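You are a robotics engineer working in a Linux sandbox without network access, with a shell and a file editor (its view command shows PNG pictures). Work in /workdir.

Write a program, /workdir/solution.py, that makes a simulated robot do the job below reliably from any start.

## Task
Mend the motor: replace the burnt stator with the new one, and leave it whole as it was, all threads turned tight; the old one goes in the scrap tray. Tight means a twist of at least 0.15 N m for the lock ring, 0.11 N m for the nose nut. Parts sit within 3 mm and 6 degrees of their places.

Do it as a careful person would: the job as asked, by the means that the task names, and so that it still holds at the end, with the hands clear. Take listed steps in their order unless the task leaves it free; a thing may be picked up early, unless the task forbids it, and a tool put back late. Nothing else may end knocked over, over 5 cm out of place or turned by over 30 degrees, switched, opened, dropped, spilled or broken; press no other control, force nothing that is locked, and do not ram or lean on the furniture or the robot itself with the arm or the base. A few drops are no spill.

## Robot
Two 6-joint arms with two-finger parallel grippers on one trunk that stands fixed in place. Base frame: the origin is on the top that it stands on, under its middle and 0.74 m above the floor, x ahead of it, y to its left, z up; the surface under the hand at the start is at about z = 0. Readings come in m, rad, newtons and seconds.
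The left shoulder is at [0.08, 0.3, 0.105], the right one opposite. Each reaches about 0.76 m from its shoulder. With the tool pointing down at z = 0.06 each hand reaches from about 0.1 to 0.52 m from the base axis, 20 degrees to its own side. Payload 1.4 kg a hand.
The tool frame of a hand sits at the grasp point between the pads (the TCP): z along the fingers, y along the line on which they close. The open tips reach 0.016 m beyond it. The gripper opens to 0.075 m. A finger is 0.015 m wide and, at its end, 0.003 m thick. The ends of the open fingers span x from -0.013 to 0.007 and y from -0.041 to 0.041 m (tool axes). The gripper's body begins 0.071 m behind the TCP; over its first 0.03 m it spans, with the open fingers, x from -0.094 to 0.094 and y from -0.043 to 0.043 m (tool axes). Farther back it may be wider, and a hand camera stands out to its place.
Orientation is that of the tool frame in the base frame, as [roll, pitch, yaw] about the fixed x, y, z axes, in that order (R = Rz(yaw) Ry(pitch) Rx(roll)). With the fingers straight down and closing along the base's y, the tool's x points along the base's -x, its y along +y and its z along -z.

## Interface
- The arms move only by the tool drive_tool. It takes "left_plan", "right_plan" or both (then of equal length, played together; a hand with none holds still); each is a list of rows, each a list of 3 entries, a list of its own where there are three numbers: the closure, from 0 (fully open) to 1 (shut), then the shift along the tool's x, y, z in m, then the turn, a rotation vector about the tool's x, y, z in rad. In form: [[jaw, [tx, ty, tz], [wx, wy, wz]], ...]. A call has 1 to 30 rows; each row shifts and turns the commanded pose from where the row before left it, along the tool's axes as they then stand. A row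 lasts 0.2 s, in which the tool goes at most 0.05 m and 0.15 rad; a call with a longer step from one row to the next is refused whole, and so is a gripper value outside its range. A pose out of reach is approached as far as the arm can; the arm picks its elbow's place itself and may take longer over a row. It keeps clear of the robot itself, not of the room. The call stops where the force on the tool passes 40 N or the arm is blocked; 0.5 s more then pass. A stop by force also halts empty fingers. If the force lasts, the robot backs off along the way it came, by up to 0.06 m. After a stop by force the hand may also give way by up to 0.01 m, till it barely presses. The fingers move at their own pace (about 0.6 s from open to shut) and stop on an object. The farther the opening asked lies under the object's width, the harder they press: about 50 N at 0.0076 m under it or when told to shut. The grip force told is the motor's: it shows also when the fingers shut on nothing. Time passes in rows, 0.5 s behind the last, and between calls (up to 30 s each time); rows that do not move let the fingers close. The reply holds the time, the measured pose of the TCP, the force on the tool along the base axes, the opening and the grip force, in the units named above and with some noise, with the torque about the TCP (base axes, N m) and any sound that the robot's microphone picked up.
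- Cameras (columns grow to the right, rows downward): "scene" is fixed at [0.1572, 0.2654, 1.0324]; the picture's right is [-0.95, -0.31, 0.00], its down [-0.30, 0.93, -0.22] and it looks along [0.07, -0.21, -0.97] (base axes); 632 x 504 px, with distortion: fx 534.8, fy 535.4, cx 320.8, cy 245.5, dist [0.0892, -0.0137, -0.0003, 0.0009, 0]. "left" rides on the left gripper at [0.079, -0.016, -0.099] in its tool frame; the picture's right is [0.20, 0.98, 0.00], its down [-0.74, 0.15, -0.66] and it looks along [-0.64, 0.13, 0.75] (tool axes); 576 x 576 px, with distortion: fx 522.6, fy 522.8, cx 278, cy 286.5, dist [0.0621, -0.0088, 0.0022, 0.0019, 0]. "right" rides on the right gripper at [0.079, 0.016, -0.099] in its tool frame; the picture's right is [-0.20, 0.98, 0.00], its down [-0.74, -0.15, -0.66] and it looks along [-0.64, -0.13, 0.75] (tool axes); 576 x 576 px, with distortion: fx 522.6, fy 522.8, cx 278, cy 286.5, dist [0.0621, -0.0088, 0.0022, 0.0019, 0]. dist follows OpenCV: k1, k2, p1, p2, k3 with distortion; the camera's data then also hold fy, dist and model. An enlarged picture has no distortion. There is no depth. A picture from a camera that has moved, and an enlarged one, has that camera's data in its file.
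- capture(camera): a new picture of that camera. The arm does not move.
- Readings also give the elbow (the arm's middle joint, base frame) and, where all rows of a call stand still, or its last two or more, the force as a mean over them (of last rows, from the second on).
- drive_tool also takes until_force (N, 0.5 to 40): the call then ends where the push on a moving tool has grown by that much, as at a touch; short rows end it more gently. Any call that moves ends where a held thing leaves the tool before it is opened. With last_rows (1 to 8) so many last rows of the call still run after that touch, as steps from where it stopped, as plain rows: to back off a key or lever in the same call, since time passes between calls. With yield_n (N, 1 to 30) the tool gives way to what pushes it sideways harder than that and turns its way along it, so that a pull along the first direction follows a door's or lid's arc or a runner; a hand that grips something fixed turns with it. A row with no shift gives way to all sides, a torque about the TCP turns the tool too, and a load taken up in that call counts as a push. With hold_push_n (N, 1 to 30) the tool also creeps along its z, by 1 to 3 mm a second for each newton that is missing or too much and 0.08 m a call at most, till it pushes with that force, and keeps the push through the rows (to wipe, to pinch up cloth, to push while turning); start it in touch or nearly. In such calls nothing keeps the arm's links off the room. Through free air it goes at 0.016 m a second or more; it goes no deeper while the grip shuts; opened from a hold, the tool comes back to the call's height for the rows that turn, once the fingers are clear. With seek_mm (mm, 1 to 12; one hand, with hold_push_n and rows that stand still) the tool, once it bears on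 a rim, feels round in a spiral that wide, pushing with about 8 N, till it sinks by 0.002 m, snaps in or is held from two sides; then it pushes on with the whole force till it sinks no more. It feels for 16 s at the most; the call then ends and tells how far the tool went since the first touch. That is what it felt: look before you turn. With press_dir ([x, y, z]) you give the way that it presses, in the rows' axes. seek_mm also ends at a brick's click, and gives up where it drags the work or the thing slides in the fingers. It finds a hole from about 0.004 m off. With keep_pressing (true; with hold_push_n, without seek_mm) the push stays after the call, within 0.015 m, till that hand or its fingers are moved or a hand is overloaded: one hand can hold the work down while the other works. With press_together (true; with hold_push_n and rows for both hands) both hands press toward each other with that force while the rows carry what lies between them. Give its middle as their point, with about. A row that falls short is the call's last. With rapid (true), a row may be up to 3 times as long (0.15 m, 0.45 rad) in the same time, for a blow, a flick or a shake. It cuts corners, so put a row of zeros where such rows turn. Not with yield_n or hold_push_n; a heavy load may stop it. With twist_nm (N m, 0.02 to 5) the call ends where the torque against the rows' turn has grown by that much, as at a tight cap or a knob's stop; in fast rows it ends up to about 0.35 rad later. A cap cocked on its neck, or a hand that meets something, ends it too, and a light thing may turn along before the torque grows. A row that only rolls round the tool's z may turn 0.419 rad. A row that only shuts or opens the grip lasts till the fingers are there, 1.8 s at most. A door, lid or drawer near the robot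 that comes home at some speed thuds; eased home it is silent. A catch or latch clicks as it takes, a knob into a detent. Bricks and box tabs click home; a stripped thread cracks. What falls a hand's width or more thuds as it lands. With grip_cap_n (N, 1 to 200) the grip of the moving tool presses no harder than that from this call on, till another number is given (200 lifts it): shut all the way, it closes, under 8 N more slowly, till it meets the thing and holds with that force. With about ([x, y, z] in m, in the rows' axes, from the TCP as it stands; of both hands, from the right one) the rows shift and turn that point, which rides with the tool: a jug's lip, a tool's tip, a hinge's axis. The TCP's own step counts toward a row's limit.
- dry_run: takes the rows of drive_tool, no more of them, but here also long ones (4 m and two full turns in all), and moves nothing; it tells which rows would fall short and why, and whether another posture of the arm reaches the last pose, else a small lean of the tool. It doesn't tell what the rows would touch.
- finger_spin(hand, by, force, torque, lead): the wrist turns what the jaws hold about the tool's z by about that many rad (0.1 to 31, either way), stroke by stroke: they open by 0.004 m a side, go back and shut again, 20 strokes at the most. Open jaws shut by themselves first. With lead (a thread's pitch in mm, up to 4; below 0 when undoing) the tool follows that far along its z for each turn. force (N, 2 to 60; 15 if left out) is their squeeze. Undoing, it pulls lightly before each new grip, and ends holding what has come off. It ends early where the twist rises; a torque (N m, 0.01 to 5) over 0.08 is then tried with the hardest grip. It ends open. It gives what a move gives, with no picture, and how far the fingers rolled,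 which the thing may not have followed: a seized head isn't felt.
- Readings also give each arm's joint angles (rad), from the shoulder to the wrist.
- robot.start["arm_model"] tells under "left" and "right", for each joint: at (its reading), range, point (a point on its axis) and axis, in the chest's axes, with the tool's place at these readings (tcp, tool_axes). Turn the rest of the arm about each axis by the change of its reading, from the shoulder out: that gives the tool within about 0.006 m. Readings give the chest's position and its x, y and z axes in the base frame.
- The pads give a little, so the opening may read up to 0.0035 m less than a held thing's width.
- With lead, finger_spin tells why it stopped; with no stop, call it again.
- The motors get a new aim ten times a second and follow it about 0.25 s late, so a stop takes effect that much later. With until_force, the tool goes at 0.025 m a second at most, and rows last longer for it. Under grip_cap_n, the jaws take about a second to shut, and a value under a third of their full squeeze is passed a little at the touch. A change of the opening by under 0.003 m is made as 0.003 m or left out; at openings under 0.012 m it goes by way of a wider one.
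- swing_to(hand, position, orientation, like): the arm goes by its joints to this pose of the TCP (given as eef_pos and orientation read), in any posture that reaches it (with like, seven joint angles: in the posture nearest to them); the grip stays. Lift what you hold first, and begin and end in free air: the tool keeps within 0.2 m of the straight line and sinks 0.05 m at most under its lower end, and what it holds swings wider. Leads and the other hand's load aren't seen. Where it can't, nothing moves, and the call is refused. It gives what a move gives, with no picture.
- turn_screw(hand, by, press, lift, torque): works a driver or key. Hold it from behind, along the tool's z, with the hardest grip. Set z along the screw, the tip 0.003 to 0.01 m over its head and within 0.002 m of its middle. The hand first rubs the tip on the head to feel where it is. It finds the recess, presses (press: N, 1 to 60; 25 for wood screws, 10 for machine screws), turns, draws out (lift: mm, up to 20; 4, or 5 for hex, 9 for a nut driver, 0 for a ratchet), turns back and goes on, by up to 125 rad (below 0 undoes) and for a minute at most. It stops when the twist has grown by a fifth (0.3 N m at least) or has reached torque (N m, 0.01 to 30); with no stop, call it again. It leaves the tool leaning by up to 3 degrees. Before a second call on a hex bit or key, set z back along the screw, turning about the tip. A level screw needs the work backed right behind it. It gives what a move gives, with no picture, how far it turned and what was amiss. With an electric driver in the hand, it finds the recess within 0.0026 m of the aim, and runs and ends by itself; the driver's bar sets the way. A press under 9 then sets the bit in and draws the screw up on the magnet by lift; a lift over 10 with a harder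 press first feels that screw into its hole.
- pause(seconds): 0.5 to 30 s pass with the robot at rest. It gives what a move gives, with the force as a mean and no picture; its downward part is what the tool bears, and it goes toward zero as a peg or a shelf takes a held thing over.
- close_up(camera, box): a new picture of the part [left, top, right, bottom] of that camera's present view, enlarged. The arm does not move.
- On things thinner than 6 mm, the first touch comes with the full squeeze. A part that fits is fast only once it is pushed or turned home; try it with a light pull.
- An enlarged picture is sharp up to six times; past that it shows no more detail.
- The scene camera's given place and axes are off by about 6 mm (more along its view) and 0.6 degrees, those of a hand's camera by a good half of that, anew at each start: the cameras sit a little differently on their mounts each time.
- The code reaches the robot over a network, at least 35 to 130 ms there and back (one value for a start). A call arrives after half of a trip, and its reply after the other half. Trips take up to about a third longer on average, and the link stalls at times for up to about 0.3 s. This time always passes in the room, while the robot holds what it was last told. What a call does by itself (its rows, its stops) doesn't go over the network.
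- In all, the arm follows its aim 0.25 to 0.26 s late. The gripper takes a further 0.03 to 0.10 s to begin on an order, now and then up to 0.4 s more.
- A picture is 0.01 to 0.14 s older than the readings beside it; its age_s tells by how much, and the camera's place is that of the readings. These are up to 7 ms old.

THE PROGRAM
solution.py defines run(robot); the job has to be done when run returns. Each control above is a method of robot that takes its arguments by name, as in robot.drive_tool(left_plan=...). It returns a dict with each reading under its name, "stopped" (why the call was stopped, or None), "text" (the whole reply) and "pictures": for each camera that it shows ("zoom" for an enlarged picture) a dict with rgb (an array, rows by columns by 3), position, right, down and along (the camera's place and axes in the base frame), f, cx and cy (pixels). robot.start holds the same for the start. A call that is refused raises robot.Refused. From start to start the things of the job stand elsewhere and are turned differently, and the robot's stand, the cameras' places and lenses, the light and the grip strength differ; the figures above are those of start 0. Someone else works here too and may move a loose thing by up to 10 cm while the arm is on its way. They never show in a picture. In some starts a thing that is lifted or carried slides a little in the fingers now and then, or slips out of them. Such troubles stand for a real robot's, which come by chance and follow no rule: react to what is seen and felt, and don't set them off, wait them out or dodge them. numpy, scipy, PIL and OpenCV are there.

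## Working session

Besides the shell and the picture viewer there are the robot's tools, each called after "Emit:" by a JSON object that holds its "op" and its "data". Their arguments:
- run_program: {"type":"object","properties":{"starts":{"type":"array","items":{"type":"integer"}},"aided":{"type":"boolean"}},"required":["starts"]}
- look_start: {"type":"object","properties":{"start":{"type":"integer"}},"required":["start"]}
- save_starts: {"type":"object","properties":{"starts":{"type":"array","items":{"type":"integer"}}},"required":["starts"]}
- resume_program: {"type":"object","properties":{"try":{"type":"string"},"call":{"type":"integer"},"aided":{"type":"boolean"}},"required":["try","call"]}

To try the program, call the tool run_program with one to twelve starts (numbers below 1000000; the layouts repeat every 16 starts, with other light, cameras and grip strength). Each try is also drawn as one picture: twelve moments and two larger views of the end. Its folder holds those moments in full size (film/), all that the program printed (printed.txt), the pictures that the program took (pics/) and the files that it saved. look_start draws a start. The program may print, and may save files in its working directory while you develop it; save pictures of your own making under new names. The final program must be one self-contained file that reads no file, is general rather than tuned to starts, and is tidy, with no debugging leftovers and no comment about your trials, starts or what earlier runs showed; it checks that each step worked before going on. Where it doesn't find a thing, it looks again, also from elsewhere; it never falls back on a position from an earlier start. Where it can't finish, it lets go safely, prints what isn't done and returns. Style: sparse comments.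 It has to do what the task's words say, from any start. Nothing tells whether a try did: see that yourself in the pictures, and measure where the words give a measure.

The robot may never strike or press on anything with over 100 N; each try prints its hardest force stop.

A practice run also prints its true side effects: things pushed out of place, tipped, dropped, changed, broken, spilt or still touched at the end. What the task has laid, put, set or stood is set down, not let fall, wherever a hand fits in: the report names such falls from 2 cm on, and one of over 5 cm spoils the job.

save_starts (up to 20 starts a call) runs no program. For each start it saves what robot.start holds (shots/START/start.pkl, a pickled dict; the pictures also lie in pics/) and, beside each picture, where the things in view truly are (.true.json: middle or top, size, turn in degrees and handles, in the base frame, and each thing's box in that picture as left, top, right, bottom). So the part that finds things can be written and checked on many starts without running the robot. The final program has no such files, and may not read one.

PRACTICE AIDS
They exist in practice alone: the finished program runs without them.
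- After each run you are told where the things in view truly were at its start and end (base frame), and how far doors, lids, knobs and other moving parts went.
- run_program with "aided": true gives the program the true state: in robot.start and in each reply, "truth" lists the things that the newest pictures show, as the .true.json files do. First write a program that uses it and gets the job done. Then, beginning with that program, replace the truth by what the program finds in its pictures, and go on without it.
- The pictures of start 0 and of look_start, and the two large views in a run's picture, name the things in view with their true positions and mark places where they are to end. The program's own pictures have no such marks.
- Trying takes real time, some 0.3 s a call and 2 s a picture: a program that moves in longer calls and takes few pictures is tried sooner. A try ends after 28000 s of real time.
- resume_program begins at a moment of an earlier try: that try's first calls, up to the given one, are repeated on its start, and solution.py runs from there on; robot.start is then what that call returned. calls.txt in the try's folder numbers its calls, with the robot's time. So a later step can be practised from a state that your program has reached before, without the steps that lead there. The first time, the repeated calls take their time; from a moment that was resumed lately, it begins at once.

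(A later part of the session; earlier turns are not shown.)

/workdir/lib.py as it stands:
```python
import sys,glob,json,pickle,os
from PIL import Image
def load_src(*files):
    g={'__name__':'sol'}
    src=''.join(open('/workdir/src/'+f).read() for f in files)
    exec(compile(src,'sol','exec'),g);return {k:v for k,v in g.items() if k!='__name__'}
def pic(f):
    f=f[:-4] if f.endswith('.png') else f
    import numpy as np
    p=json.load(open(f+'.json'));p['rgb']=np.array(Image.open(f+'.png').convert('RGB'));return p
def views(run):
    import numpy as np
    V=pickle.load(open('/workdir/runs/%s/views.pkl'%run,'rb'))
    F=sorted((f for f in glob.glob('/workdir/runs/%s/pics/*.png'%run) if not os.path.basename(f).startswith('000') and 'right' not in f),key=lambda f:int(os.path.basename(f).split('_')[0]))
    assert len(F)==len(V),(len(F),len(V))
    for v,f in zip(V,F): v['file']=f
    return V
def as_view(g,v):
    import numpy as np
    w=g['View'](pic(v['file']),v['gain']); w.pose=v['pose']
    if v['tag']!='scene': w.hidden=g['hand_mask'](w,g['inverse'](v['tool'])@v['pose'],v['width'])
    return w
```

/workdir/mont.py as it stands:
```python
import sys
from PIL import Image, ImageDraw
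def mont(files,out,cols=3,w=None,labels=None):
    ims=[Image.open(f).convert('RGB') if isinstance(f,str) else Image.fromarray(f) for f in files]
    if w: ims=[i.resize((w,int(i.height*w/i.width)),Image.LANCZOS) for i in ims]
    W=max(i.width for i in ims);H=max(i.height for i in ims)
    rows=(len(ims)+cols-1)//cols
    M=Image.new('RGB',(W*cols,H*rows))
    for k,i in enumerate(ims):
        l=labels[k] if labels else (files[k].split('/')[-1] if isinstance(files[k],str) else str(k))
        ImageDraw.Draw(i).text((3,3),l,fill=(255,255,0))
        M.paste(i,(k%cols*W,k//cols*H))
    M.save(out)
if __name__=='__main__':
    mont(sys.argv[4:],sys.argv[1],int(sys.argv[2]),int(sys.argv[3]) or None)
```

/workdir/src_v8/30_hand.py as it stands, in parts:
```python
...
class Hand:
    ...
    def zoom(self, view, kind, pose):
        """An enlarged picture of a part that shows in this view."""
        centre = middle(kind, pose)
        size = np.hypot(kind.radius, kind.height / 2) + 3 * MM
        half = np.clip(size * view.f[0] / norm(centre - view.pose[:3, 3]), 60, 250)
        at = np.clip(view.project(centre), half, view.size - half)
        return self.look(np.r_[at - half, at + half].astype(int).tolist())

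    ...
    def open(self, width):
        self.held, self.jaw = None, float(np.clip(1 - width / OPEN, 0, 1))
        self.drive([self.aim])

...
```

View /workdir/runs/043_start300/film.png

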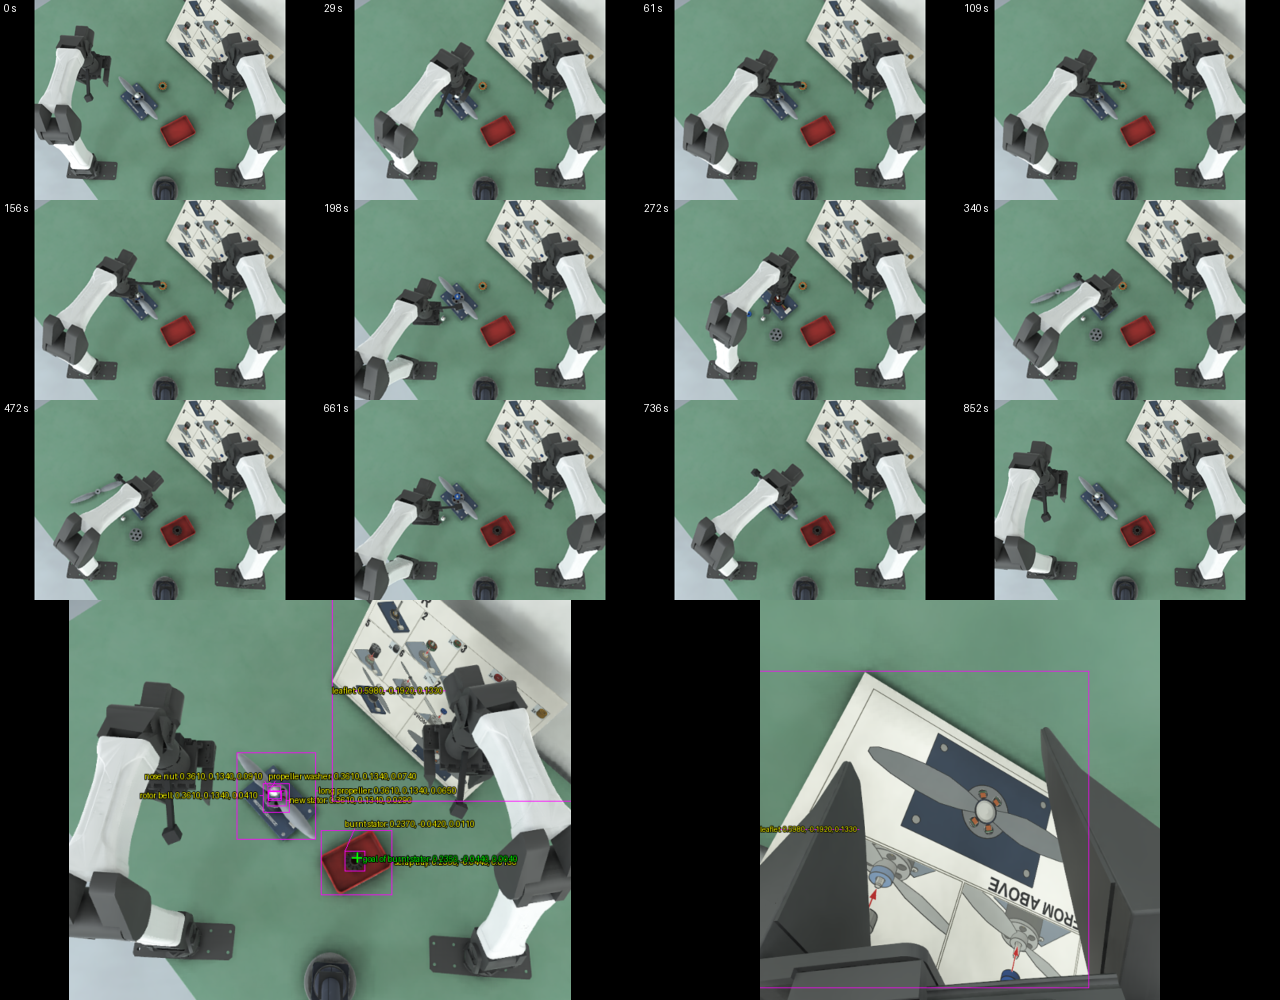

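```bash
cd /workdir && tail -30 runs/043_start300/calls.txt | cut -c1-260; ls runs/043_start300/pics | head; ls runs/043_start300/pics | wc -l; cat src/dev_tail.py | head -120
```

```text
610 808.5 s capture
611 809.4 s drive_tool
612 810.1 s drive_tool
613 811.6 s drive_tool
614 820.6 s drive_tool
615 821.3 s drive_tool
616 822.3 s drive_tool
617 826.3 s drive_tool
618 826.3 s capture
619 827.1 s drive_tool
620 827.8 s drive_tool
621 829.6 s drive_tool
622 835.0 s drive_tool
623 835.8 s drive_tool
624 836.7 s drive_tool
625 838.4 s drive_tool
626 838.5 s capture
627 839.3 s drive_tool
628 840.0 s drive_tool
629 841.4 s drive_tool
630 842.6 s drive_tool
631 843.7 s drive_tool
632 844.9 s drive_tool
633 846.0 s drive_tool
634 847.1 s drive_tool
635 848.1 s drive_tool
636 848.8 s drive_tool
637 848.9 s capture
638 850.0 s drive_tool
639 851.9 s drive_tool
000_left.json
000_left.png
000_right.json
000_right.png
000_scene.json
000_scene.png
001_scene.json
001_scene.png
004_left.json
004_left.png
234


import pickle as _pk, time as _tm, io as _io, base64 as _b64, zlib as _zl, sys as _sys
np.set_printoptions(linewidth=220, suppress=True, precision=1)
_LOG = []
_TXT = []
_CK = {}
_VIEWS = []
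_P = []
_J = []
_RESUME = None
_KINDS = ('NUT', 'WASHER', 'PROPELLER', 'BELL', 'SPACER', 'RING', 'OLD', 'NEW', 'TRAY', 'BASE', 'PLUG', 'WIRES')
_DEPTH = [0]


def say(*a):
    _TXT.append('#%d t%d ' % ((_P[0].n, _P[0].clock) if _P else (0, 0)) + ' ' * _DEPTH[0] + ' '.join(('%.2f' % x) if isinstance(x, float) else str(x) for x in a))


class _Pick(_pk.Pickler):
    def persistent_id(s, o):
        if isinstance(o, _Proxy): return 'robot'
        if isinstance(o, (Kind, Patch)): return next(k for k in _KINDS if globals()[k] is o)
        if isinstance(o, type) and o.__module__ == _Proxy.__module__ and globals().get(o.__name__) is o: return o.__name__


class _Unpick(_pk.Unpickler):
    def persistent_load(s, k):
        return _P[0] if k == 'robot' else globals()[k]


def _dump(obj):
    b = _io.BytesIO(); _Pick(b, 4).dump(obj); return _zl.compress(b.getvalue())


def checkpoint(tag, obj):
    _CK[tag] = (_P[0].n, _dump((_P[0].n, _P[0].truth, obj)))


def truth(name):
    t = _P[0].truth.get('long propeller' if name == 'propeller' else name)
    return t and '{%s z%s yaw %s tilt %s n%d}' % (t['centre'][:2], t['foot_top_z'][0], t['yaw'], t['tilt'], t['n'])


class _Proxy:
    def __init__(s, robot):
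        s._r = robot; s.start = robot.start; s.Refused = robot.Refused; s.n = 0; s.truth = {}; s.clock = 0
        s._keep('start', {}, robot.start)

    def _keep(s, name, kw, r):
        s.clock = r.get('clock', s.clock)
        for t in r.get('truth', []):
            if 'centre' in t: s.truth[t['name']] = dict(t, n=s.n)
        _LOG.append((s.n, name, kw, {k: (v if k != 'pictures' else {c: {a: b for a, b in p.items() if a != 'rgb'} for c, p in v.items()}) for k, v in r.items()}))

    def __getattr__(s, name):
        f = getattr(s._r, name)

        def g(**kw):
            if s.clock > 3000: raise RuntimeError('dev time cap')
            r = f(**kw); s.n += 1; s._keep(name, kw, r)
            extra = [l for l in r['text'].split('\n') if l and not l.startswith(('left_', 'right_', 'chest', 'clock', 'left joints', 'truth', 'stops so far', 'every row'))]
            if name not in ('capture', 'close_up') and (r.get('stopped') or extra):
                say('!!', name, str(extra)[:230])
            return r
        return g


def _short(x):
    if isinstance(x, Kind): return x.name.split()[-1]
    if isinstance(x, np.ndarray) and x.shape == (4, 4): return 'T%s tilt %.0f yaw %.0f' % (x[:3, 3] * 1e3, np.degrees(np.arccos(np.clip(x[2, 2], -1, 1))), bearing(x[:2, 0 if abs(x[2, 2]) > 0.9 else 2]) / DEG)
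    if isinstance(x, np.ndarray) and x.shape == (2,): return str(x * 1e3)
    if isinstance(x, (bool, np.bool_)) or x is None: return str(x)
    if isinstance(x, (float, int, np.floating)): return '%.4g' % x
    if isinstance(x, (tuple, list)) and len(x) < 5: return '(' + ' '.join(_short(v) for v in x) + ')'
    return '.'


def _state():
    h = _J[0].hand; s = h.stance(h.pose)
    t = '| tcp%s r%.2f l%.2f w%.1f' % (np.r_[s[:2] - h.motor[:2, 3], s[2]] * 1e3, s[3], -s[5], h.width * 1e3)
    if h.held: t += ' foot%s hold%s %.1f' % (((h.pose @ h.hold)[:3, 3] - h.motor[:3, 3]) * 1e3, h.hold[:3, 3] * 1e3, h.lean / DEG)
    return t + ' tw%.2f' % h.twist


def _trace(cls, name, enter=False, state=True, real=False):
    f = getattr(cls, name)

    def g(self, *a, **kw):
        head = name + '(' + ' '.join(_short(x) for x in a) + ')'
        if enter: say(head); _DEPTH[0] += 1
        try:
            r = f(self, *a, **kw)
        except (Mishap, Trouble) as e:
            if not getattr(e, 'told', 0): say('** %s in %s: %s' % (type(e).__name__, head, str(e)[:150]), _state()); e.told = 1
            raise
        finally:
            if enter: _DEPTH[0] -= 1
        if not enter: say(head, '->', _short(r), _state() if state else '', (truth(a[0].name) or '') if real and isinstance(a[0], Kind) else '')
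        return r
    setattr(cls, name, g)


for _n in 'make_room survey take_off put_on recover search fetch pick park scrap offer unscrew screw_on retire'.split(): _trace(Job, _n, True)
for _n in 'twirl comes_away measure press tighten set_down'.split(): _trace(Job, _n)
_trace(Job, 'study', state=False, real=True)
_trace(Hand, 'shut'); _trace(Hand, 'feel_round'); _trace(Hand, 'learn_seat', state=False)
_trace(Bench, 'still_bare', state=False); _trace(Bench, 'sight', state=False, real=True); _trace(Bench, 'level_on_shaft', state=False, real=True); _trace(Edges, 'sharpen', state=False)
_look, _learn, _persist, _scene = Hand.look, Hand.learn_plate, Job.persist, Job.scene


def _keepview(h, v, tag):
    v.rec = dict(n=_P[0].n, tag=tag, name=_J[0].todo[0][1].name if _J[0].todo else None, gain=v.gain, f=v.f, c=v.c, k=v.k, pose=v.pose, given=v.given, q=h.q, play=h.swivel - h.q[0], tool=h.pose, motor=h.motor, width=h.width, hold=h.hold if h.held else None, truth=dict(_P[0].truth))
    _VIEWS.append(v.rec); return v


def _learn2(h, v, *a, **kw):
    before = h.pose; ok = _learn(h, v, *a, **kw); d = gap(h.pose, before)
    v.rec.update(pose=v.pose, tool=h.pose, motor=h.motor)
    if not ok or kw or norm(d[:3]) > 1.2 * MM: say('plate', ok, d * ([1e3] * 3 + [57.3] * 3), h.state[h.MOTOR] * [1e3, 1e3, 57.3])
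```

```bash
cd /workdir && sed -n 880,1290p solution.py
```

```text
            read = read @ inverse(self.corrected(read, q, self.state)) @ T
        return read

    def margin(self, T):
        return self.chain.margin(self.as_read(T))

    def azimuth(self, xy):
        return bearing(xy[:2] - self.chain.base)

    # -- seeing

    def camera(self, view, state):
        return self.corrected(view.given @ inverse(self.mount), view.q, state, view.play) @ self.seat(state)

    def look(self, box=None):
        reply = self.robot.close_up(camera='left', box=box) if box else self.robot.capture(camera='left')
        view = View(reply['pictures']['zoom' if box else 'left'], self.gain)
        self.gain = view.gain
        view.q, view.play = self.q, self.swivel - self.q[0]
        view.pose = self.camera(view, self.state)
        view.hidden = hand_mask(view, self.seat(self.state), self.width)
        return view

    def zoom(self, view, kind, pose):
        """An enlarged picture of a part that shows in this view."""
        centre = middle(kind, pose)
        size = np.hypot(kind.radius, kind.height / 2) + 3 * MM
        half = np.clip(size * view.f[0] / norm(centre - view.pose[:3, 3]), 60, 250)
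        at = np.clip(view.project(centre), half, view.size - half)
        return self.look(np.r_[at - half, at + half].astype(int).tolist())

    def learn_seat(self, views):
        """Update the filter from where the open fingertips show."""
        marks, view = tip_marks(self.width), views[0]
        tips = [agreed(find_tip(view, at) for view in views) for at in view.project(marks, self.mount)]
        if any(tip is None for tip in tips):
            return False

        def misses(state):
            return (view.project(marks, self.seat(state)) - tips).ravel()

        state = self.state
        for _ in range(3):
            H = jacobian(misses, state)
            gain = self.cov @ H.T @ np.linalg.inv(H @ self.cov @ H.T + 0.4 ** 2 * np.eye(4))
            state = self.state - gain @ (misses(state) + H @ (self.state - state))
        if abs(misses(state)).max() > 1.5 or norm(state[self.SEAT][:3]) > 14 * MM:
            return False
        self.state, self.cov = state, self.cov - gain @ H @ self.cov
        return True

    def learn_plate(self, view, rough=False):
        """Update the filter from the motor's plate in this picture."""
        def over_plate(state):
            x, y, yaw = state[self.MOTOR]
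            return inverse(flat((x, y), yaw)) @ self.camera(view, state)

        camera = over_plate(self.state)
        H = jacobian(lambda state: gap(over_plate(state), camera), self.state)
        prior = H @ self.cov @ H.T + np.diag([0.15 * MM] * 3 + [0.0005] * 3) ** 2
        fit = None if rough else fit_plate(view, camera, prior, np.zeros(6), (12, 6, 4))
        if not fit:
            start = gap(inverse(plate_near(view, self.motor)) @ self.camera(view, self.state), camera)
            fit = fit_plate(view, camera, prior, start, (24, 12, 6, 4))
        if not fit or fit[0] @ np.linalg.solve(prior, fit[0]) > 80:
            return False
        gain = self.cov @ H.T @ np.linalg.inv(prior)
        seen, state = nudged(camera, fit[0]), self.state + gain @ fit[0]
        self.state = state + gain @ (gap(seen, over_plate(state)) - (fit[0] - H @ gain @ fit[0]))
        self.cov = self.cov - gain @ (prior - fit[1]) @ gain.T
        view.pose = self.camera(view, self.state)
        return True

    # -- moving

    def rows(self, poses):
        steps = (inverse(a) @ b for a, b in pairs(poses))
        return [[self.jaw, step[:3, 3].round(7).tolist(), rotvec(step[:3, :3]).round(7).tolist()] for step in steps]

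    def drive(self, aims, step=0.035, swing=0.148, rest=0, **options):
        """Take the commanded pose through the aims, given as readings. True if the twist asked for ended it."""
        poses = [self.aim]
        for aim in aims:
            start, d = poses[-1], gap(aim, poses[-1])
            count = int(np.ceil(max(norm(d[:3]) / step, norm(d[3:]) / swing, 1e-3)))
            poses += [nudged(start, d * (i + 1) / count) for i in range(count)]
        poses += poses[-1:] * rest
        for index in range(0, len(poses) - 1, 30):
            part = poses[index:index + 31]
            reply = self.take(self.robot.drive_tool(left_plan=self.rows(part), **options))
            stop, short = reply['stopped'], any('out of reach' in key for key in reply)
            self.aim = self.read if stop or short else part[-1]
            if self.held and not self.grips():
                self.held, self.dropped = None, True
                raise Mishap('the part slipped out of the fingers')
            if stop and 'twist_nm' in options and 'torque' in stop:
                return True
            if stop:
                raise Mishap(stop)
            if norm(gap(self.aim, part[-1])[:3]) > 8 * MM:
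                raise Short('out of reach')
        return False

    def eased(self, T):
        """The reading for T, tipped outward if the wrist cannot bend that far."""
        read = self.as_read(T)
        across = np.cross(np.r_[heading(self.azimuth(T[:3, 3])), 0], UP)
        tipped = (nudged(read, np.r_[0, 0, 0, across * angle]) for angle in np.arange(0, 0.7, 0.04))
        return next((pose for pose in tipped if self.chain.margin(pose) > 0.04), read)

    def move(self, *targets, **options):
        """Go through free air along true poses; a few on the way that the arm cannot reach are left out."""
        aims = [self.eased(T) for T in targets]
        for left in range(8, -1, -1):
            try:
                self.drive(aims, **options)
                break
            except Short:
                aims = aims[np.argmin([norm(gap(aim, self.read) * [1, 1, 1, 0.1, 0.1, 0.1]) for aim in aims]) + 1:]
                if not aims or not left:
                    raise
        self.aim = nudged(self.read, np.clip(gap(self.aim, self.read), -self.LAG, self.LAG))

    def shift(self, d, **options):
        """Shift the commanded pose, and tell how far the tool has risen."""
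        before = self.pose[2, 3]
        self.drive([shifted(self.aim, d)], **options)
        return self.pose[2, 3] - before

    def bear_down(self, depth):
        """Command the tool this far below where it is; the soft arm makes a light push of that."""
        self.shift(UP * ((self.read - self.aim)[2, 3] - depth), step=0.006)

    def feel_round(self, *radii):
        rounds = [shifted(self.aim, d * radius) for radius in radii for d in circle(10)[np.r_[:10, 0]]]
        self.drive(rounds + [self.aim], step=0.003)

    def come_down(self, target, heights):
        """Descend on a true pose in stages; each takes out the error that the joints' friction has left."""
        for height in heights:
            error = gap(shifted(target, UP * height), self.pose)
            self.drive([nudged(self.aim, error * [1, 1, 1, 0.7, 0.7, 0.7])], step=0.008)

    def stance(self, T):
        """Position, roll against the arm's bearing, and the two tilts of a pose."""
        tilt = np.cross(-UP, T[:3, 2])
        tilt *= np.arcsin(norm(tilt)) / max(norm(tilt), 1e-9)
        yaw = hand_yaw(turn(-tilt) @ T[:3, :3])
        return np.r_[T[:3, 3], wrap(yaw - self.azimuth(T[:3, 3])), (turn(UP * -yaw) @ tilt)[:2]]

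    def route(self, goal):
        """Poses that lead up, across and down to goal. The hand turns only well away from the robot's own posts."""
        base = self.chain.base

        def outward(s, az, most=1.0):
            return np.r_[base + np.clip(norm(s[:2] - base), 0.19, most) * heading(az), s[2:]]

        def cleared(s):
            az = self.azimuth(s)
            if az < -1.5:
                return outward(s, -1.1, 0.2)
            return outward(s, max(az, -1.1) if norm(s[:2] - base) < 0.34 else az)

        ends = [self.stance(T) for T in (self.pose, goal)]
        high = [np.r_[s[:2], max(s[2], CRUISE), s[3:]] for s in ends]
        free = [cleared(s) for s in high]
        close = norm((ends[1] - ends[0])[:2]) < 0.025 and norm((ends[1] - ends[0])[3:]) < 0.1
        keys = ends if close else [ends[0], high[0], free[0], free[1], high[1], ends[1]]
        poses = []
        for a, b in pairs(keys):
            count = int(np.ceil(max(norm((b - a)[:3]) / 0.033, norm((b - a)[3:]) / 0.135) - 0.03))
            for s in np.linspace(a, b, count + 1)[1:]:
                s = outward(s, self.azimuth(s)) if a is free[0] else s
                poses.append(frame(s[:3], turn(UP * (s[3] + self.azimuth(s))) @ turn([s[4], s[5], 0]) @ DOWN))
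        return poses[:-1] + [goal]

    def travel(self, goal):
        self.move(*self.route(goal))

    def can_reach(self, goal, rise):
        """Whether the arm can come down on goal from this height, with some room to correct it there."""
        route = self.route(backed(goal, rise))
        route = route[::-(len(route) // 24 + 1)][::-1] + [shifted(goal, d * 4 * MM) for d in (X, Y, -X, -Y)]
        reply = self.robot.dry_run(left_plan=self.rows([self.aim] + [self.eased(T) for T in route]))
        short = ' '.join(reply[key].split('(')[0] for key in reply if 'fall short' in key)
        # The first rows only lead away from where the hand is now.
        return all(int(row) <= min(6, len(route) - 8) for row in re.findall(r'\d+', short))

    # -- gripping

    def grips(self):
        return -3.5 * MM < self.width - self.span < 1.5 * MM

    def open(self, width):
        self.held, self.jaw = None, float(np.clip(1 - width / OPEN, 0, 1))
        self.drive([self.aim])

    def shut(self, kind, pose, force):
        """Close on a part that stands at pose."""
        self.shift(UP * CREEP)
        self.jaw = 1.0
        self.drive([self.aim], grip_cap_n=force)
        hold = inverse(self.pose) @ pose
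        self.span = kind.height if by_the_ends(hold) else 2 * kind.radius
        if not self.grips():
            raise Mishap('the fingers missed the ' + kind.name)
        if not by_the_ends(hold):
            hold = nudged(hold, np.r_[0, -hold[1, 3], 0, np.cross(hold[:3, 2], hold[:3, 2] * [1, 0, 1])])
        self.held, self.hold, self.dropped = kind, hold, False

    @property
    def lean(self):
        """The lean at which the held part stands upright; held by its ends, it can only lie on its side."""
        return np.pi / 2 if by_the_ends(self.hold) else np.arctan2(-self.hold[0, 2], -self.hold[2, 2])

    @property
    def foot(self):
        return (self.pose @ self.hold)[2, 3]

    def carry_pose(self, xy, z, yaw):
        """Tool pose at which the held part stands upright with its foot at xy and z."""
        T = hand_down((0, 0), 0, yaw, self.lean)
        return shifted(T, np.r_[xy, z] - apply(T, self.hold[:3, 3]))


# ---------------------------------------------------------------- what stands on the table

LEANS = np.arange(-6, 9) * 0.075
ANY_LEAN = {lean: abs(lean) for lean in np.arange(-9, 13) * 0.075}
ROLLS = np.arange(-10, 11) * 0.195
FIRM, HARD = 35, 200
TRAY_FLOOR = 4 * MM
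APPROACH = 45 * MM


def is_upright(pose):
    return pose[2, 2] > np.cos(0.1)


def wobble(pose):
    return 0.01 if is_upright(pose) else 0.05


def opening(kind):
    return min(OPEN, 2 * kind.radius + 20 * MM)


def masked(view, things):
    view = copy.copy(view)
    for kind, pose in things:
        view.hidden = view.hidden | covered(view, kind.bulk, pose)
    return view


def pick_pose(kind, pose, yaw, lean, shallow):
    """Tool pose for taking a loose part, with the fingertips at its foot or just past its middle."""
    if kind is PROPELLER:
        yaw += wrap(bearing(pose[:2, 0]) - yaw, np.pi)
    centre, low = middle(kind, pose), lowest(kind, pose) + 0.8 * MM
    if not shallow:
        return grip_pose(centre[:2], low + (kind.tips - 0.8 * MM) * (kind is BELL), yaw, lean)
    tool = hand_down((0, 0), 0, yaw, lean)
    if kind is PROPELLER:
        squaring = np.cross(tool[:3, 1], pose[:3, 1]) * np.sign(tool[:3, 1] @ pose[:3, 1])
        tool = nudged(tool, np.r_[0, 0, 0, 0.7 * squaring])
    tool = shifted(tool, centre - apply(tool, [0, 0, TIP - 4.5 * MM]))
    return shifted(tool, UP * max(low - 0.5 * MM - apply(tool, finger_points(opening(kind)))[:, 2].min(), 0))


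class Bench:
    """What is known of the things on the table."""
    MAP = cells(0.32) + [0.22, 0.32, 0]

    def __init__(self, hand):
        self.hand = hand
        self.stack = {kind: kind.seat for kind in (NUT, WASHER, PROPELLER, BELL, SPACER, RING, OLD)}
        self.places = {}
        self.either_way = {WASHER, PROPELLER, SPACER, RING, OLD, NEW}
        self.tray = self.leaflet = None
        self.blades, self.wiring = 0.0, -1
        self.bare = np.zeros(self.MAP.shape[:2], bool)

    @property
    def axis(self):
        return self.hand.motor[:2, 3]

    def fixtures(self):
        return [(kind, self.hand.motor @ frame(X * x * self.wiring)) for kind, x in ((PLUG, 62 * MM), (WIRES, 39 * MM))]

    def things(self, but):
        stacked = {kind: flat(self.axis, self.blades, z) for kind, z in {BASE: 0, **self.stack}.items()}
        return self.fixtures() + [(kind, pose) for kind, pose in {**self.places, **stacked}.items() if kind is not but]

    def note(self, kind, pose):
        """Record where a loose part lies. If its ends look alike but differ, it is still the same way up."""
        tracked = kind.two_way and kind not in self.either_way and kind in self.places
        self.places[kind] = upside_down(kind, pose) if tracked and pose[:3, 2] @ self.places[kind][:3, 2] < 0 else pose
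        return self.places[kind]

    def as_gripped(self, kind, pose, tool):
        """A part that fits either way up is taken to have its foot toward the fingertips."""
        return upside_down(kind, pose) if kind in self.either_way and pose[:3, 2] @ tool[:3, 2] > 0 else pose

    def solids(self, but):
        """Upright prisms: pose, half sides, corner radius and height."""
        motor = self.hand.motor
        solids = [(motor, PLATE[:2], 0, PLATE[2]), (motor, 0, 4 * MM, SHAFT_TIP)]
        for kind, pose in self.things(but):
            centre = middle(kind, pose)
            outline = BLADES if kind is PROPELLER else (0, kind.radius)
            solids.append((flat(centre, bearing(pose[:2, 0])), *outline, 2 * centre[2] - lowest(kind, pose)))
        return solids

    def in_tray(self, points):
        """How far the points lie inside the tray's rim."""
        if self.tray is None:
            return -1.0
        return -beyond(apply(inverse(self.tray), points), TRAY.half, TRAY.radius)

    def off_leaflet(self, points):
        """How far the points lie before or beside the leaflet's sloping face."""
        if self.leaflet is None:
            return np.ones(1)
        x, y, z = apply(inverse(self.leaflet), points).T
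        return np.maximum(abs(x) - 0.215, 0.342 * z - 0.94 * (y + LEAFLET.half[1]))

    def under_blades(self, kind, point, spare=5 * MM):
        """Whether a part that goes on after the propeller would lie under it here."""
        local = apply(inverse(flat(self.axis, self.blades)), point)
        return kind in (WASHER, NUT) and beyond(local, *BLADES) < kind.radius + spare

    def clearance(self, points, but=None, floor=-1.0):
        """The least distance from the points to anything that rises above floor."""
        z = points[:, 2]
        gaps = [np.maximum(beyond(apply(inverse(pose), points), half, radius), z - top)
                for pose, half, radius, top in self.solids(but) if top > floor + 4 * MM]
        gaps.append(np.maximum(abs(self.in_tray(points) - 3 * MM) - 4 * MM, z - 25 * MM))
        return min(np.min(gaps), self.off_leaflet(points).min())

    def inside_another(self, kind, pose):
        centre = middle(kind, pose)
        return any(norm(centre - middle(other, at)) < 0.8 * (kind.core + other.core) for other, at in self.things(kind))

    def floors(self, kind, spot, eye):
        """Heights at which a part that shows at this spot may rest: on the table, or on or against a thing."""
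        floors = np.arange(-4 * MM, SHAFT_TIP, 4 * MM)
        points = eye + (spot - eye) * (floors[:, None] + kind.patch.level - eye[2]) / (spot - eye)[2]
        borne = (floors < 5 * MM) | (self.in_tray(points) > -kind.radius) & (floors < 25 * MM)
        for pose, half, radius, top in self.solids(kind):
            borne |= (beyond(apply(inverse(pose), points), half, radius) < kind.radius) & (floors < top + 10 * MM)
        in_plate = (beyond(apply(inverse(self.hand.motor), points), PLATE[:2], 0) < 0) & (floors < PLATE[2] / 2)
        return floors[borne & ~in_plate]

    def without_known(self, view, but):
        """The view with the held part masked, and every other thing whose place is known."""
        hand = self.hand
        return masked(view, self.things(but) + ([(hand.held, hand.pose @ hand.hold)] if hand.held else []))

    def sight(self, kind, view, near, reach):
        """The pose of a loose part, or of the tray, within reach of a place in this view; None if it is not there."""
        clean = self.without_known(view, kind)
        if kind is TRAY:
            return next(iter(TRAY.find([clean], near, reach, HALF_TURN)), None)
        found = []
        # A part that lies on another one shows only in the whole view, where a stranger is sooner taken for it.
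        for seen, doubt in ((clean, 0), (masked(view, self.fixtures()), 0.1)):
            for worth, pose in self.likenesses(kind, seen, near, reach):
                found.append((worth - doubt, pose))
                if worth - doubt > 0.72:
                    break
            worth, pose = max(found, key=first, default=(0, None))
            if worth > 0.45:
                return self.along_blades([view], pose) if kind is PROPELLER else pose
        return None

    def likenesses(self, kind, view, near, reach):
        """Merit and pose of what looks like the part, first where it was last seen."""
        edges = Edges(view)
        if kind in self.places:
            known = self.places[kind]
            poses = [shifted(known, UP * z) for z in (-3 * MM, 0, 3 * MM)]
            match, pose = edges.fit(kind, poses, lattice(X, Y, 10 * MM), spread(3 * MM, wobble(known)))
            yield merit(view, kind, match, pose) + 0.1 if is_upright(known) else match + 0.15, pose
        for spot in kind.patch.find([view], near, reach, HALF_TURN if kind is PROPELLER else (0.0,), count=3):
            spot = shifted(spot, UP * kind.patch.level)
            if self.off_leaflet(spot[:3, 3]) > 0:
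                yield edges.lying(kind, spot, self.floors(kind, spot[:3, 3], view.pose[:3, 3]))

    @staticmethod
    def along_blades(views, pose, swing=6):
        """The propeller's pose with its x axis turned onto the blades."""
        yaw = bearing(pose[:2, 0])
        yaws = yaw + np.arange(-swing, swing + 0.1) * DEG
        found = PROPELLER.patch.find(views, pose[:2, 3], CELL / 4, yaws, pose[2, 3])
        return pose @ frame(R=turn(UP * (bearing(found[0][:2, 0]) - yaw))) if found else pose

    def hide_shaft(self, view, kind, foot):
        """Mask the stretch of the shaft that stands out of a part."""
        top = foot + kind.height
        for radius, end in ((4.2 * MM, SHAFT_TIP), (7.6 * MM, SLEEVE_TOP)):
            if top < end:
                view.hidden |= covered(view, lathe([(radius, top + MM), (radius, end)]), self.hand.motor)
        return view

    def level_on_shaft(self, kind, view):
        """The height of the part's foot if this view shows it on the shaft, else None."""
        self.hide_shaft(view, kind, kind.seat + 2 * MM)
        rises = UP * np.arange(-2 * MM, SHAFT_TIP + MM - kind.seat, MM / 3)[:, None]
        freedom = [0.2 * MM, 0.2 * MM, MM, 0.005, 0.005, 0.005]
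        match, pose = Edges(view).fit(kind, [flat(self.axis, 0, kind.seat)], rises, freedom)
        least, fill = (0.25, 0.15) if kind.vivid else (0.45, 0.3)
```

```bash
cd /workdir && grep -n "twist" solution.py | head -30; sed -n 835,879p solution.py; ls pics | head -40; grep -n "^NUT\|^RING\|^NEW\|^OLD\|^BELL\|^SPACER\|^WASHER\|^PROPELLER" -A3 solution.py | head -60
```

```text
600:NUT.turns, NUT.twist = 6, 0.11
601:RING.turns, RING.twist = 3, 0.15
844:        self.width, self.twist = reply['left_grip_width'], reply['left_torque'][2]
960:        """Take the commanded pose through the aims, given as readings. True if the twist asked for ended it."""
975:            if stop and 'twist_nm' in options and 'torque' in stop:
1936:            tight = self.twirl(-half, -4 * MM if fresh else -2 * MM, twist_nm=kind.twist + 0.04)
1953:        """Wind the part up against its seat to about twice the twist asked for. False if it turns freely."""
1959:            if hand.twist > 2 * kind.twist + 0.02:
        self.jaw = 0.0
        self.held = self.hold = self.span = None
        self.dropped = False
        self.take(robot.start)

    def take(self, reply):
        before, self.read = self.read, tool_pose(reply)
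        self.q = np.array(reply['left_joint angles'])[Chain.JOINTS]
        self.swivel = np.clip(self.swivel, self.q[0] - self.PLAY, self.q[0] + self.PLAY)
        self.width, self.twist = reply['left_grip_width'], reply['left_torque'][2]
        moved = gap(self.read, before)
        keep = np.ones(len(self.state))
        keep[self.LOCAL] = np.exp(-(norm(moved[:3]) + 0.1 * norm(moved[3:])) / 0.15)
        self.state *= keep
        self.cov = self.cov * np.outer(keep, keep) + np.diag((1 - keep ** 2) * self.SPREAD ** 2)
        return reply

    def corrected(self, read, q, state, play=0.0):
        ideal, points, _ = self.chain.forward(q)
        dq = state[self.OFFSET].copy()
        dq[0] += play
        dq[1:4] += state[self.SAG] * (norm(points[4, :2] - points[1:4, :2], 1) - [0.3, 0.25, 0.04])
        bent = self.chain.forward(q + dq)[0] @ inverse(ideal) @ read
        return nudged(shifted(bent, state[self.SHIFT]), state[self.LOCAL])

    @property
    def pose(self):
        return self.corrected(self.read, self.q, self.state, self.swivel - self.q[0])

    @property
    def motor(self):
        x, y, yaw = self.state[self.MOTOR]
        return flat((x, y), yaw)

    def seat(self, state):
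        """The camera's pose in the tool frame."""
        return nudged(self.mount, state[self.SEAT])

    def as_read(self, T):
        """The reading at which the tool truly stands at T."""
        read = T
        for _ in range(2):
            q = self.chain.solve(read)
            if q is None:
                break
586:NUT = Kind('nose nut', is_grey, BORE + [(11.8, 14)] + DOME, BORE[2:] + DOME[:1], seat=78, tips=4)
587:WASHER = collar('propeller washer', is_blue, 4.25, 12.45, 8, seat=70, tips=3.5)
588:PROPELLER = collar('propeller', is_grey, 4.25, 11.95, 10, seat=60)
589:BELL = Kind('rotor bell', is_steel, CAN, CAN, seat=23, mouth=56.5, tips=10)
590:SPACER = collar('brass spacer', is_brass, 4.25, 8, 8.9, seat=46, tips=1.5)
591:RING = collar('lock ring', is_red, 7.8, 13.97, 9, chamfer=1, seat=36, mouth=46)
592:OLD, NEW = stator('burnt stator', is_dark), stator('new stator', is_copper)
593-BASE = collar('base', is_dark, 7, 25.5, 22, seat=0)
594-PLUG = collar('plug', is_grey, 1, 15, 18, seat=0)
595-WIRES = collar('wires', is_dark, 1, 12, 17, seat=0)
596:PROPELLER.patch = Patch(is_grey, 5 * MM, (0.11, 0), 9 * MM, 5 * MM)
597-BLADES = (0.113, 0), 14 * MM
598:PROPELLER.bulk = np.mgrid[-120:120:25j, -22:22:2j, -2:14:2j].reshape(3, -1).T * MM
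599:BELL.ragged, BELL.fill = 0.05, 0.75
600:NUT.turns, NUT.twist = 6, 0.11
601:RING.turns, RING.twist = 3, 0.15
602-PITCH = 1.25 * MM
603-SHAFT_TIP, SLEEVE_TOP = 88 * MM, 46 * MM
604-TRAY = Patch(is_red, 18 * MM, (0.056, 0.036), 8 * MM, 4 * MM, 0.5)
```

```bash
cd /workdir && ls runs/043_start300/pics | grep zoom | grep png | tr '\n' ' '; python3 - <<'P'
from PIL import Image
import glob
fs=sorted(glob.glob('/workdir/runs/043_start300/pics/*zoom.png'))
ims=[Image.open(f).convert('RGB').resize((256,256)) for f in fs]
n=len(ims); c=6; r=(n+c-1)//c
M=Image.new('RGB',(c*256,r*256))
for i,im in enumerate(ims): M.paste(im,((i%c)*256,(i//c)*256))
M.save('/workdir/tmp/m.png'); print(n)
P
cat start0/pics/000_scene.json | head -40; ls start0/pics; ls shots | head -3; ls shots/0/pics; cat shots/0/pics/000_scene.true.json | head -80
```

```text
040_zoom.png 341_zoom.png 351_zoom.png 357_zoom.png 375_zoom.png 386_zoom.png 391_zoom.png 462_zoom.png 473_zoom.png 491_zoom.png 502_zoom.png 507_zoom.png 525_zoom.png 536_zoom.png 553_zoom.png 563_zoom.png 579_zoom.png 589_zoom.png 18
{"position": [0.1572, 0.2654, 1.0324], "right": [-0.9521, -0.3056, 0.0], "down": [-0.2979, 0.9279, -0.2241], "along": [0.0685, -0.2133, -0.9746], "f": 534.8, "cx": 320.8, "cy": 245.5, "fy": 535.4, "dist": [0.0892, -0.0137, -0.0003, 0.0009, 0], "model": "radial", "age_s": 0.047}000_left.json
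000_left.png
000_right.json
000_right.png
000_scene.json
000_scene.png
0
1
10
000_left.json
000_left.png
000_left.true.json
000_right.json
000_right.png
000_right.true.json
000_scene.json
000_scene.png
000_scene.true.json
{"time_s": 0.0, "things": [{"name": "new stator", "centre": [0.19, 0.178, 0.007], "size": [0.042, 0.042, 0.014], "yaw": 155.0, "tilt": 0, "foot_top_z": [0.0, 0.014], "box": [306, 305, 329, 328]}, {"name": "rotor bell", "centre": [0.325, 0.099, 0.041], "size": [0.054, 0.053, 0.036], "yaw": -135.0, "tilt": 0, "foot_top_z": [0.023, 0.06], "box": [246, 236, 277, 267]}, {"name": "long propeller", "centre": [0.325, 0.099, 0.065], "size": [0.254, 0.029, 0.01], "yaw": -135.0, "tilt": 0, "foot_top_z": [0.06, 0.07], "box": [197, 217, 323, 281]}, {"name": "propeller washer", "centre": [0.325, 0.099, 0.074], "size": [0.025, 0.025, 0.008], "yaw": -135.0, "tilt": 0, "foot_top_z": [0.07, 0.078], "box": [254, 244, 267, 255]}, {"name": "nose nut", "centre": [0.325, 0.099, 0.091], "size": [0.023, 0.023, 0.025], "yaw": -135.0, "tilt": 0, "foot_top_z": [0.078, 0.103], "box": [253, 239, 267, 254]}, {"name": "burnt stator", "centre": [0.325, 0.099, 0.029], "size": [0.042, 0.042, 0.014], "yaw": -135.0, "tilt": 0, "foot_top_z": [0.022, 0.036], "box": [258, 253, 272, 262]}, {"name": "scrap tray", "top": [0.168, -0.098, 0.004], "size": [0.12, 0.08], "yaw": -47.0}, {"name": "scrap tray", "centre": [0.168, -0.098, 0.013], "size": [0.13, 0.09, 0.025], "yaw": -47.0, "tilt": 0, "foot_top_z": [0.0, 0.025], "box": [339, 149, 407, 224]}, {"name": "leaflet", "centre": [0.558, -0.138, 0.133], "size": [0.42, 0.193, 0.265], "yaw": -121.0, "tilt": 0, "foot_top_z": [0.0, 0.265], "box": [18, -21, 304, 212]}]}
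```

View /workdir/tmp/m.png

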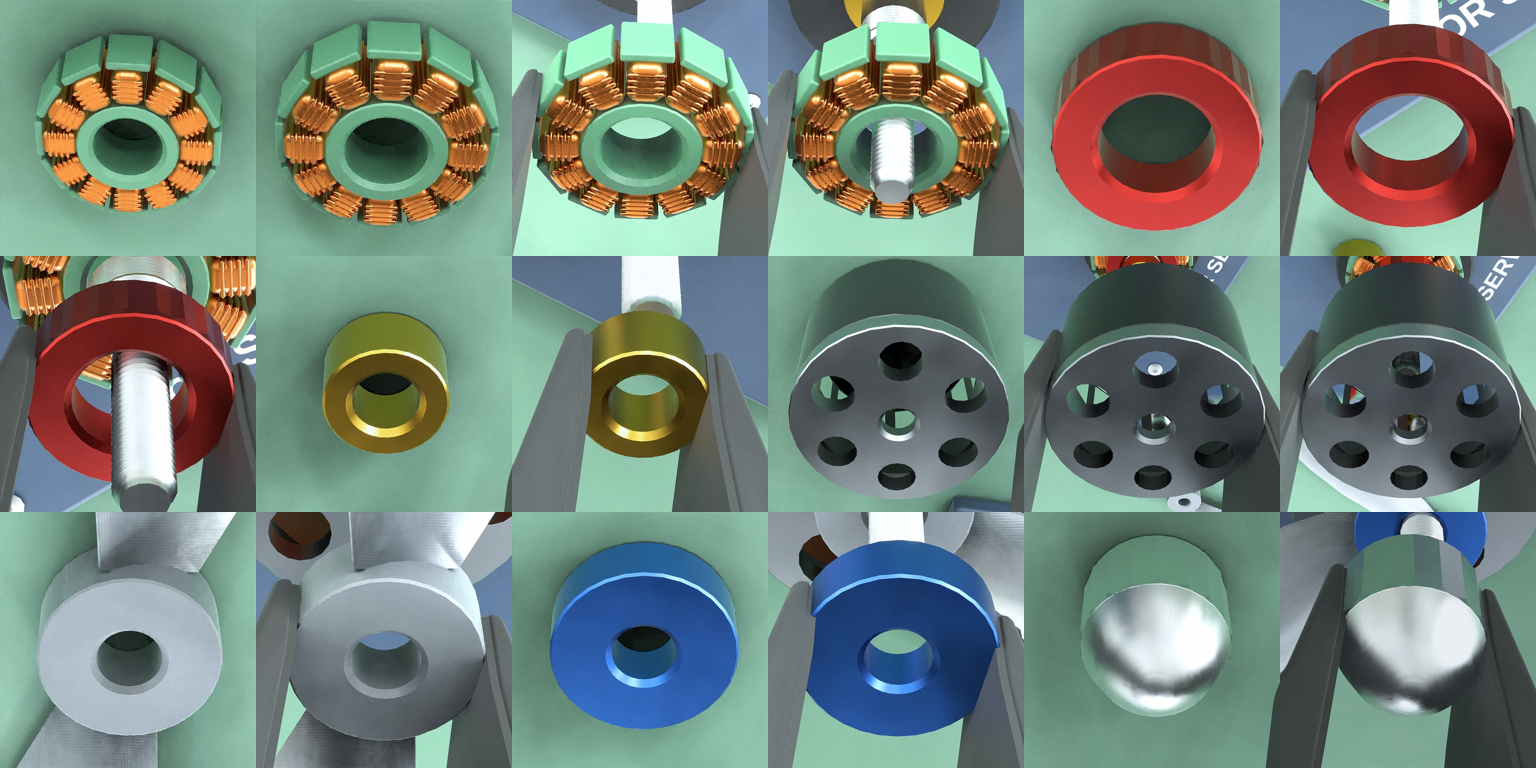

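```bash
cd /workdir && for d in runs/043_*; do echo "$(basename $d) calls $(wc -l < $d/calls.txt) dry $(grep -c dry_run $d/calls.txt) scene $(ls $d/pics | grep -c scene.png) left $(ls $d/pics | grep -c left.png) zoom: $(ls $d/pics | grep zoom.png | cut -d_ -f1 | tr '\n' ' ')"; done; cat vm.py; head -5 runs/043_start302/calls.txt; cat runs/043_start302/pics/004_left.json
```

```text
043_start300 calls 639 dry 26 scene 2 left 96 zoom: 040 341 351 357 375 386 391 462 473 491 502 507 525 536 553 563 579 589 
043_start301 calls 643 dry 29 scene 2 left 96 zoom: 040 337 347 352 370 380 386 462 473 492 502 508 527 538 555 565 581 591 
043_start302 calls 810 dry 209 scene 2 left 95 zoom: 040 517 529 534 552 562 567 637 647 667 677 682 701 711 728 738 753 764 
043_start303 calls 668 dry 28 scene 3 left 99 zoom: 040 347 358 363 382 392 397 474 484 510 516 526 531 551 561 578 589 604 614 
043_start304 calls 658 dry 26 scene 2 left 97 zoom: 040 340 350 355 374 385 390 468 478 498 508 513 533 543 559 570 585 595 
043_start305 calls 642 dry 25 scene 2 left 96 zoom: 040 334 344 349 367 377 383 466 476 496 506 511 529 539 555 566 581 591 
043_start306 calls 641 dry 28 scene 2 left 95 zoom: 040 301 331 341 346 367 378 383 459 469 489 499 504 523 533 549 560 575 585 
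043_start307 calls 655 dry 33 scene 2 left 98 zoom: 040 342 353 358 377 387 392 468 478 500 506 516 521 540 550 567 577 594 604 
043_start308 calls 658 dry 27 scene 2 left 97 zoom: 040 340 350 355 373 383 389 471 481 501 512 517 537 547 563 574 591 597 608 
043_start309 calls 650 dry 25 scene 2 left 96 zoom: 040 332 342 347 366 377 382 456 466 485 496 501 519 530 547 558 573 583 
043_start310 calls 662 dry 27 scene 2 left 101 zoom: 040 345 358 364 374 379 398 409 414 491 501 520 531 536 553 564 580 590 606 616 
043_start311 calls 748 dry 25 scene 2 left 106 zoom: 040 392 403 408 425 436 441 531 541 559 569 574 593 603 618 629 643 653 
import sys
from lib import *
from mont import mont
import numpy as np
ims=[];lab=[]
for a in sys.argv[2:]:
    run,ns=a.split(':');N={v['n']:v for v in views(run)}
    for n in ns.split(','):
        ims.append(np.array(Image.open(N[int(n)]['file']).convert('RGB')));lab.append(run[4:]+':'+n)
mont(ims,'tmp/m.png',int(sys.argv[1]),1600//int(sys.argv[1]),lab)
1 0.1 s capture
2 0.3 s dry_run
3 3.0 s drive_tool
4 3.1 s capture
5 3.3 s dry_run
{"position": [0.1368, 0.357, 0.2722], "right": [-0.837, 0.5457, -0.0393], "down": [0.3075, 0.5288, 0.7912], "along": [0.4525, 0.6501, -0.6104], "f": 522.6, "cx": 278.0, "cy": 286.5, "fy": 522.8, "dist": [0.0621, -0.0088, 0.0022, 0.0019, 0], "model": "radial", "age_s": 0.038}
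```

```bash
cd /workdir && cat > vr.py <<'P'
import sys,glob,os
from PIL import Image, ImageDraw
cols=int(sys.argv[1]); items=[]
for a in sys.argv[2:]:
    run,rng=a.split(':'); lo,hi=map(int,rng.split('-'))
    for f in sorted(glob.glob('/workdir/runs/%s/pics/*.png'%run)):
        n=int(os.path.basename(f).split('_')[0])
        if lo<=n<=hi: items.append((run[-3:]+':%d'%n,f))
s=1600//cols; rows=(len(items)+cols-1)//cols
M=Image.new('RGB',(cols*s,rows*s)); D=ImageDraw.Draw(M)
for i,(l,f) in enumerate(items):
    x,y=(i%cols)*s,(i//cols)*s
    M.paste(Image.open(f).convert('RGB').resize((s,s)),(x,y)); D.rectangle([x,y,x+50,y+11],fill='black'); D.text((x+1,y),l,fill='yellow')
M.save('/workdir/tmp/m.png'); print(len(items))
P
python3 vr.py 8 043_start303:492-517 043_start306:285-332 043_start307:490-507 043_start308:580-598 043_start310:356-380
```

```text
42
```

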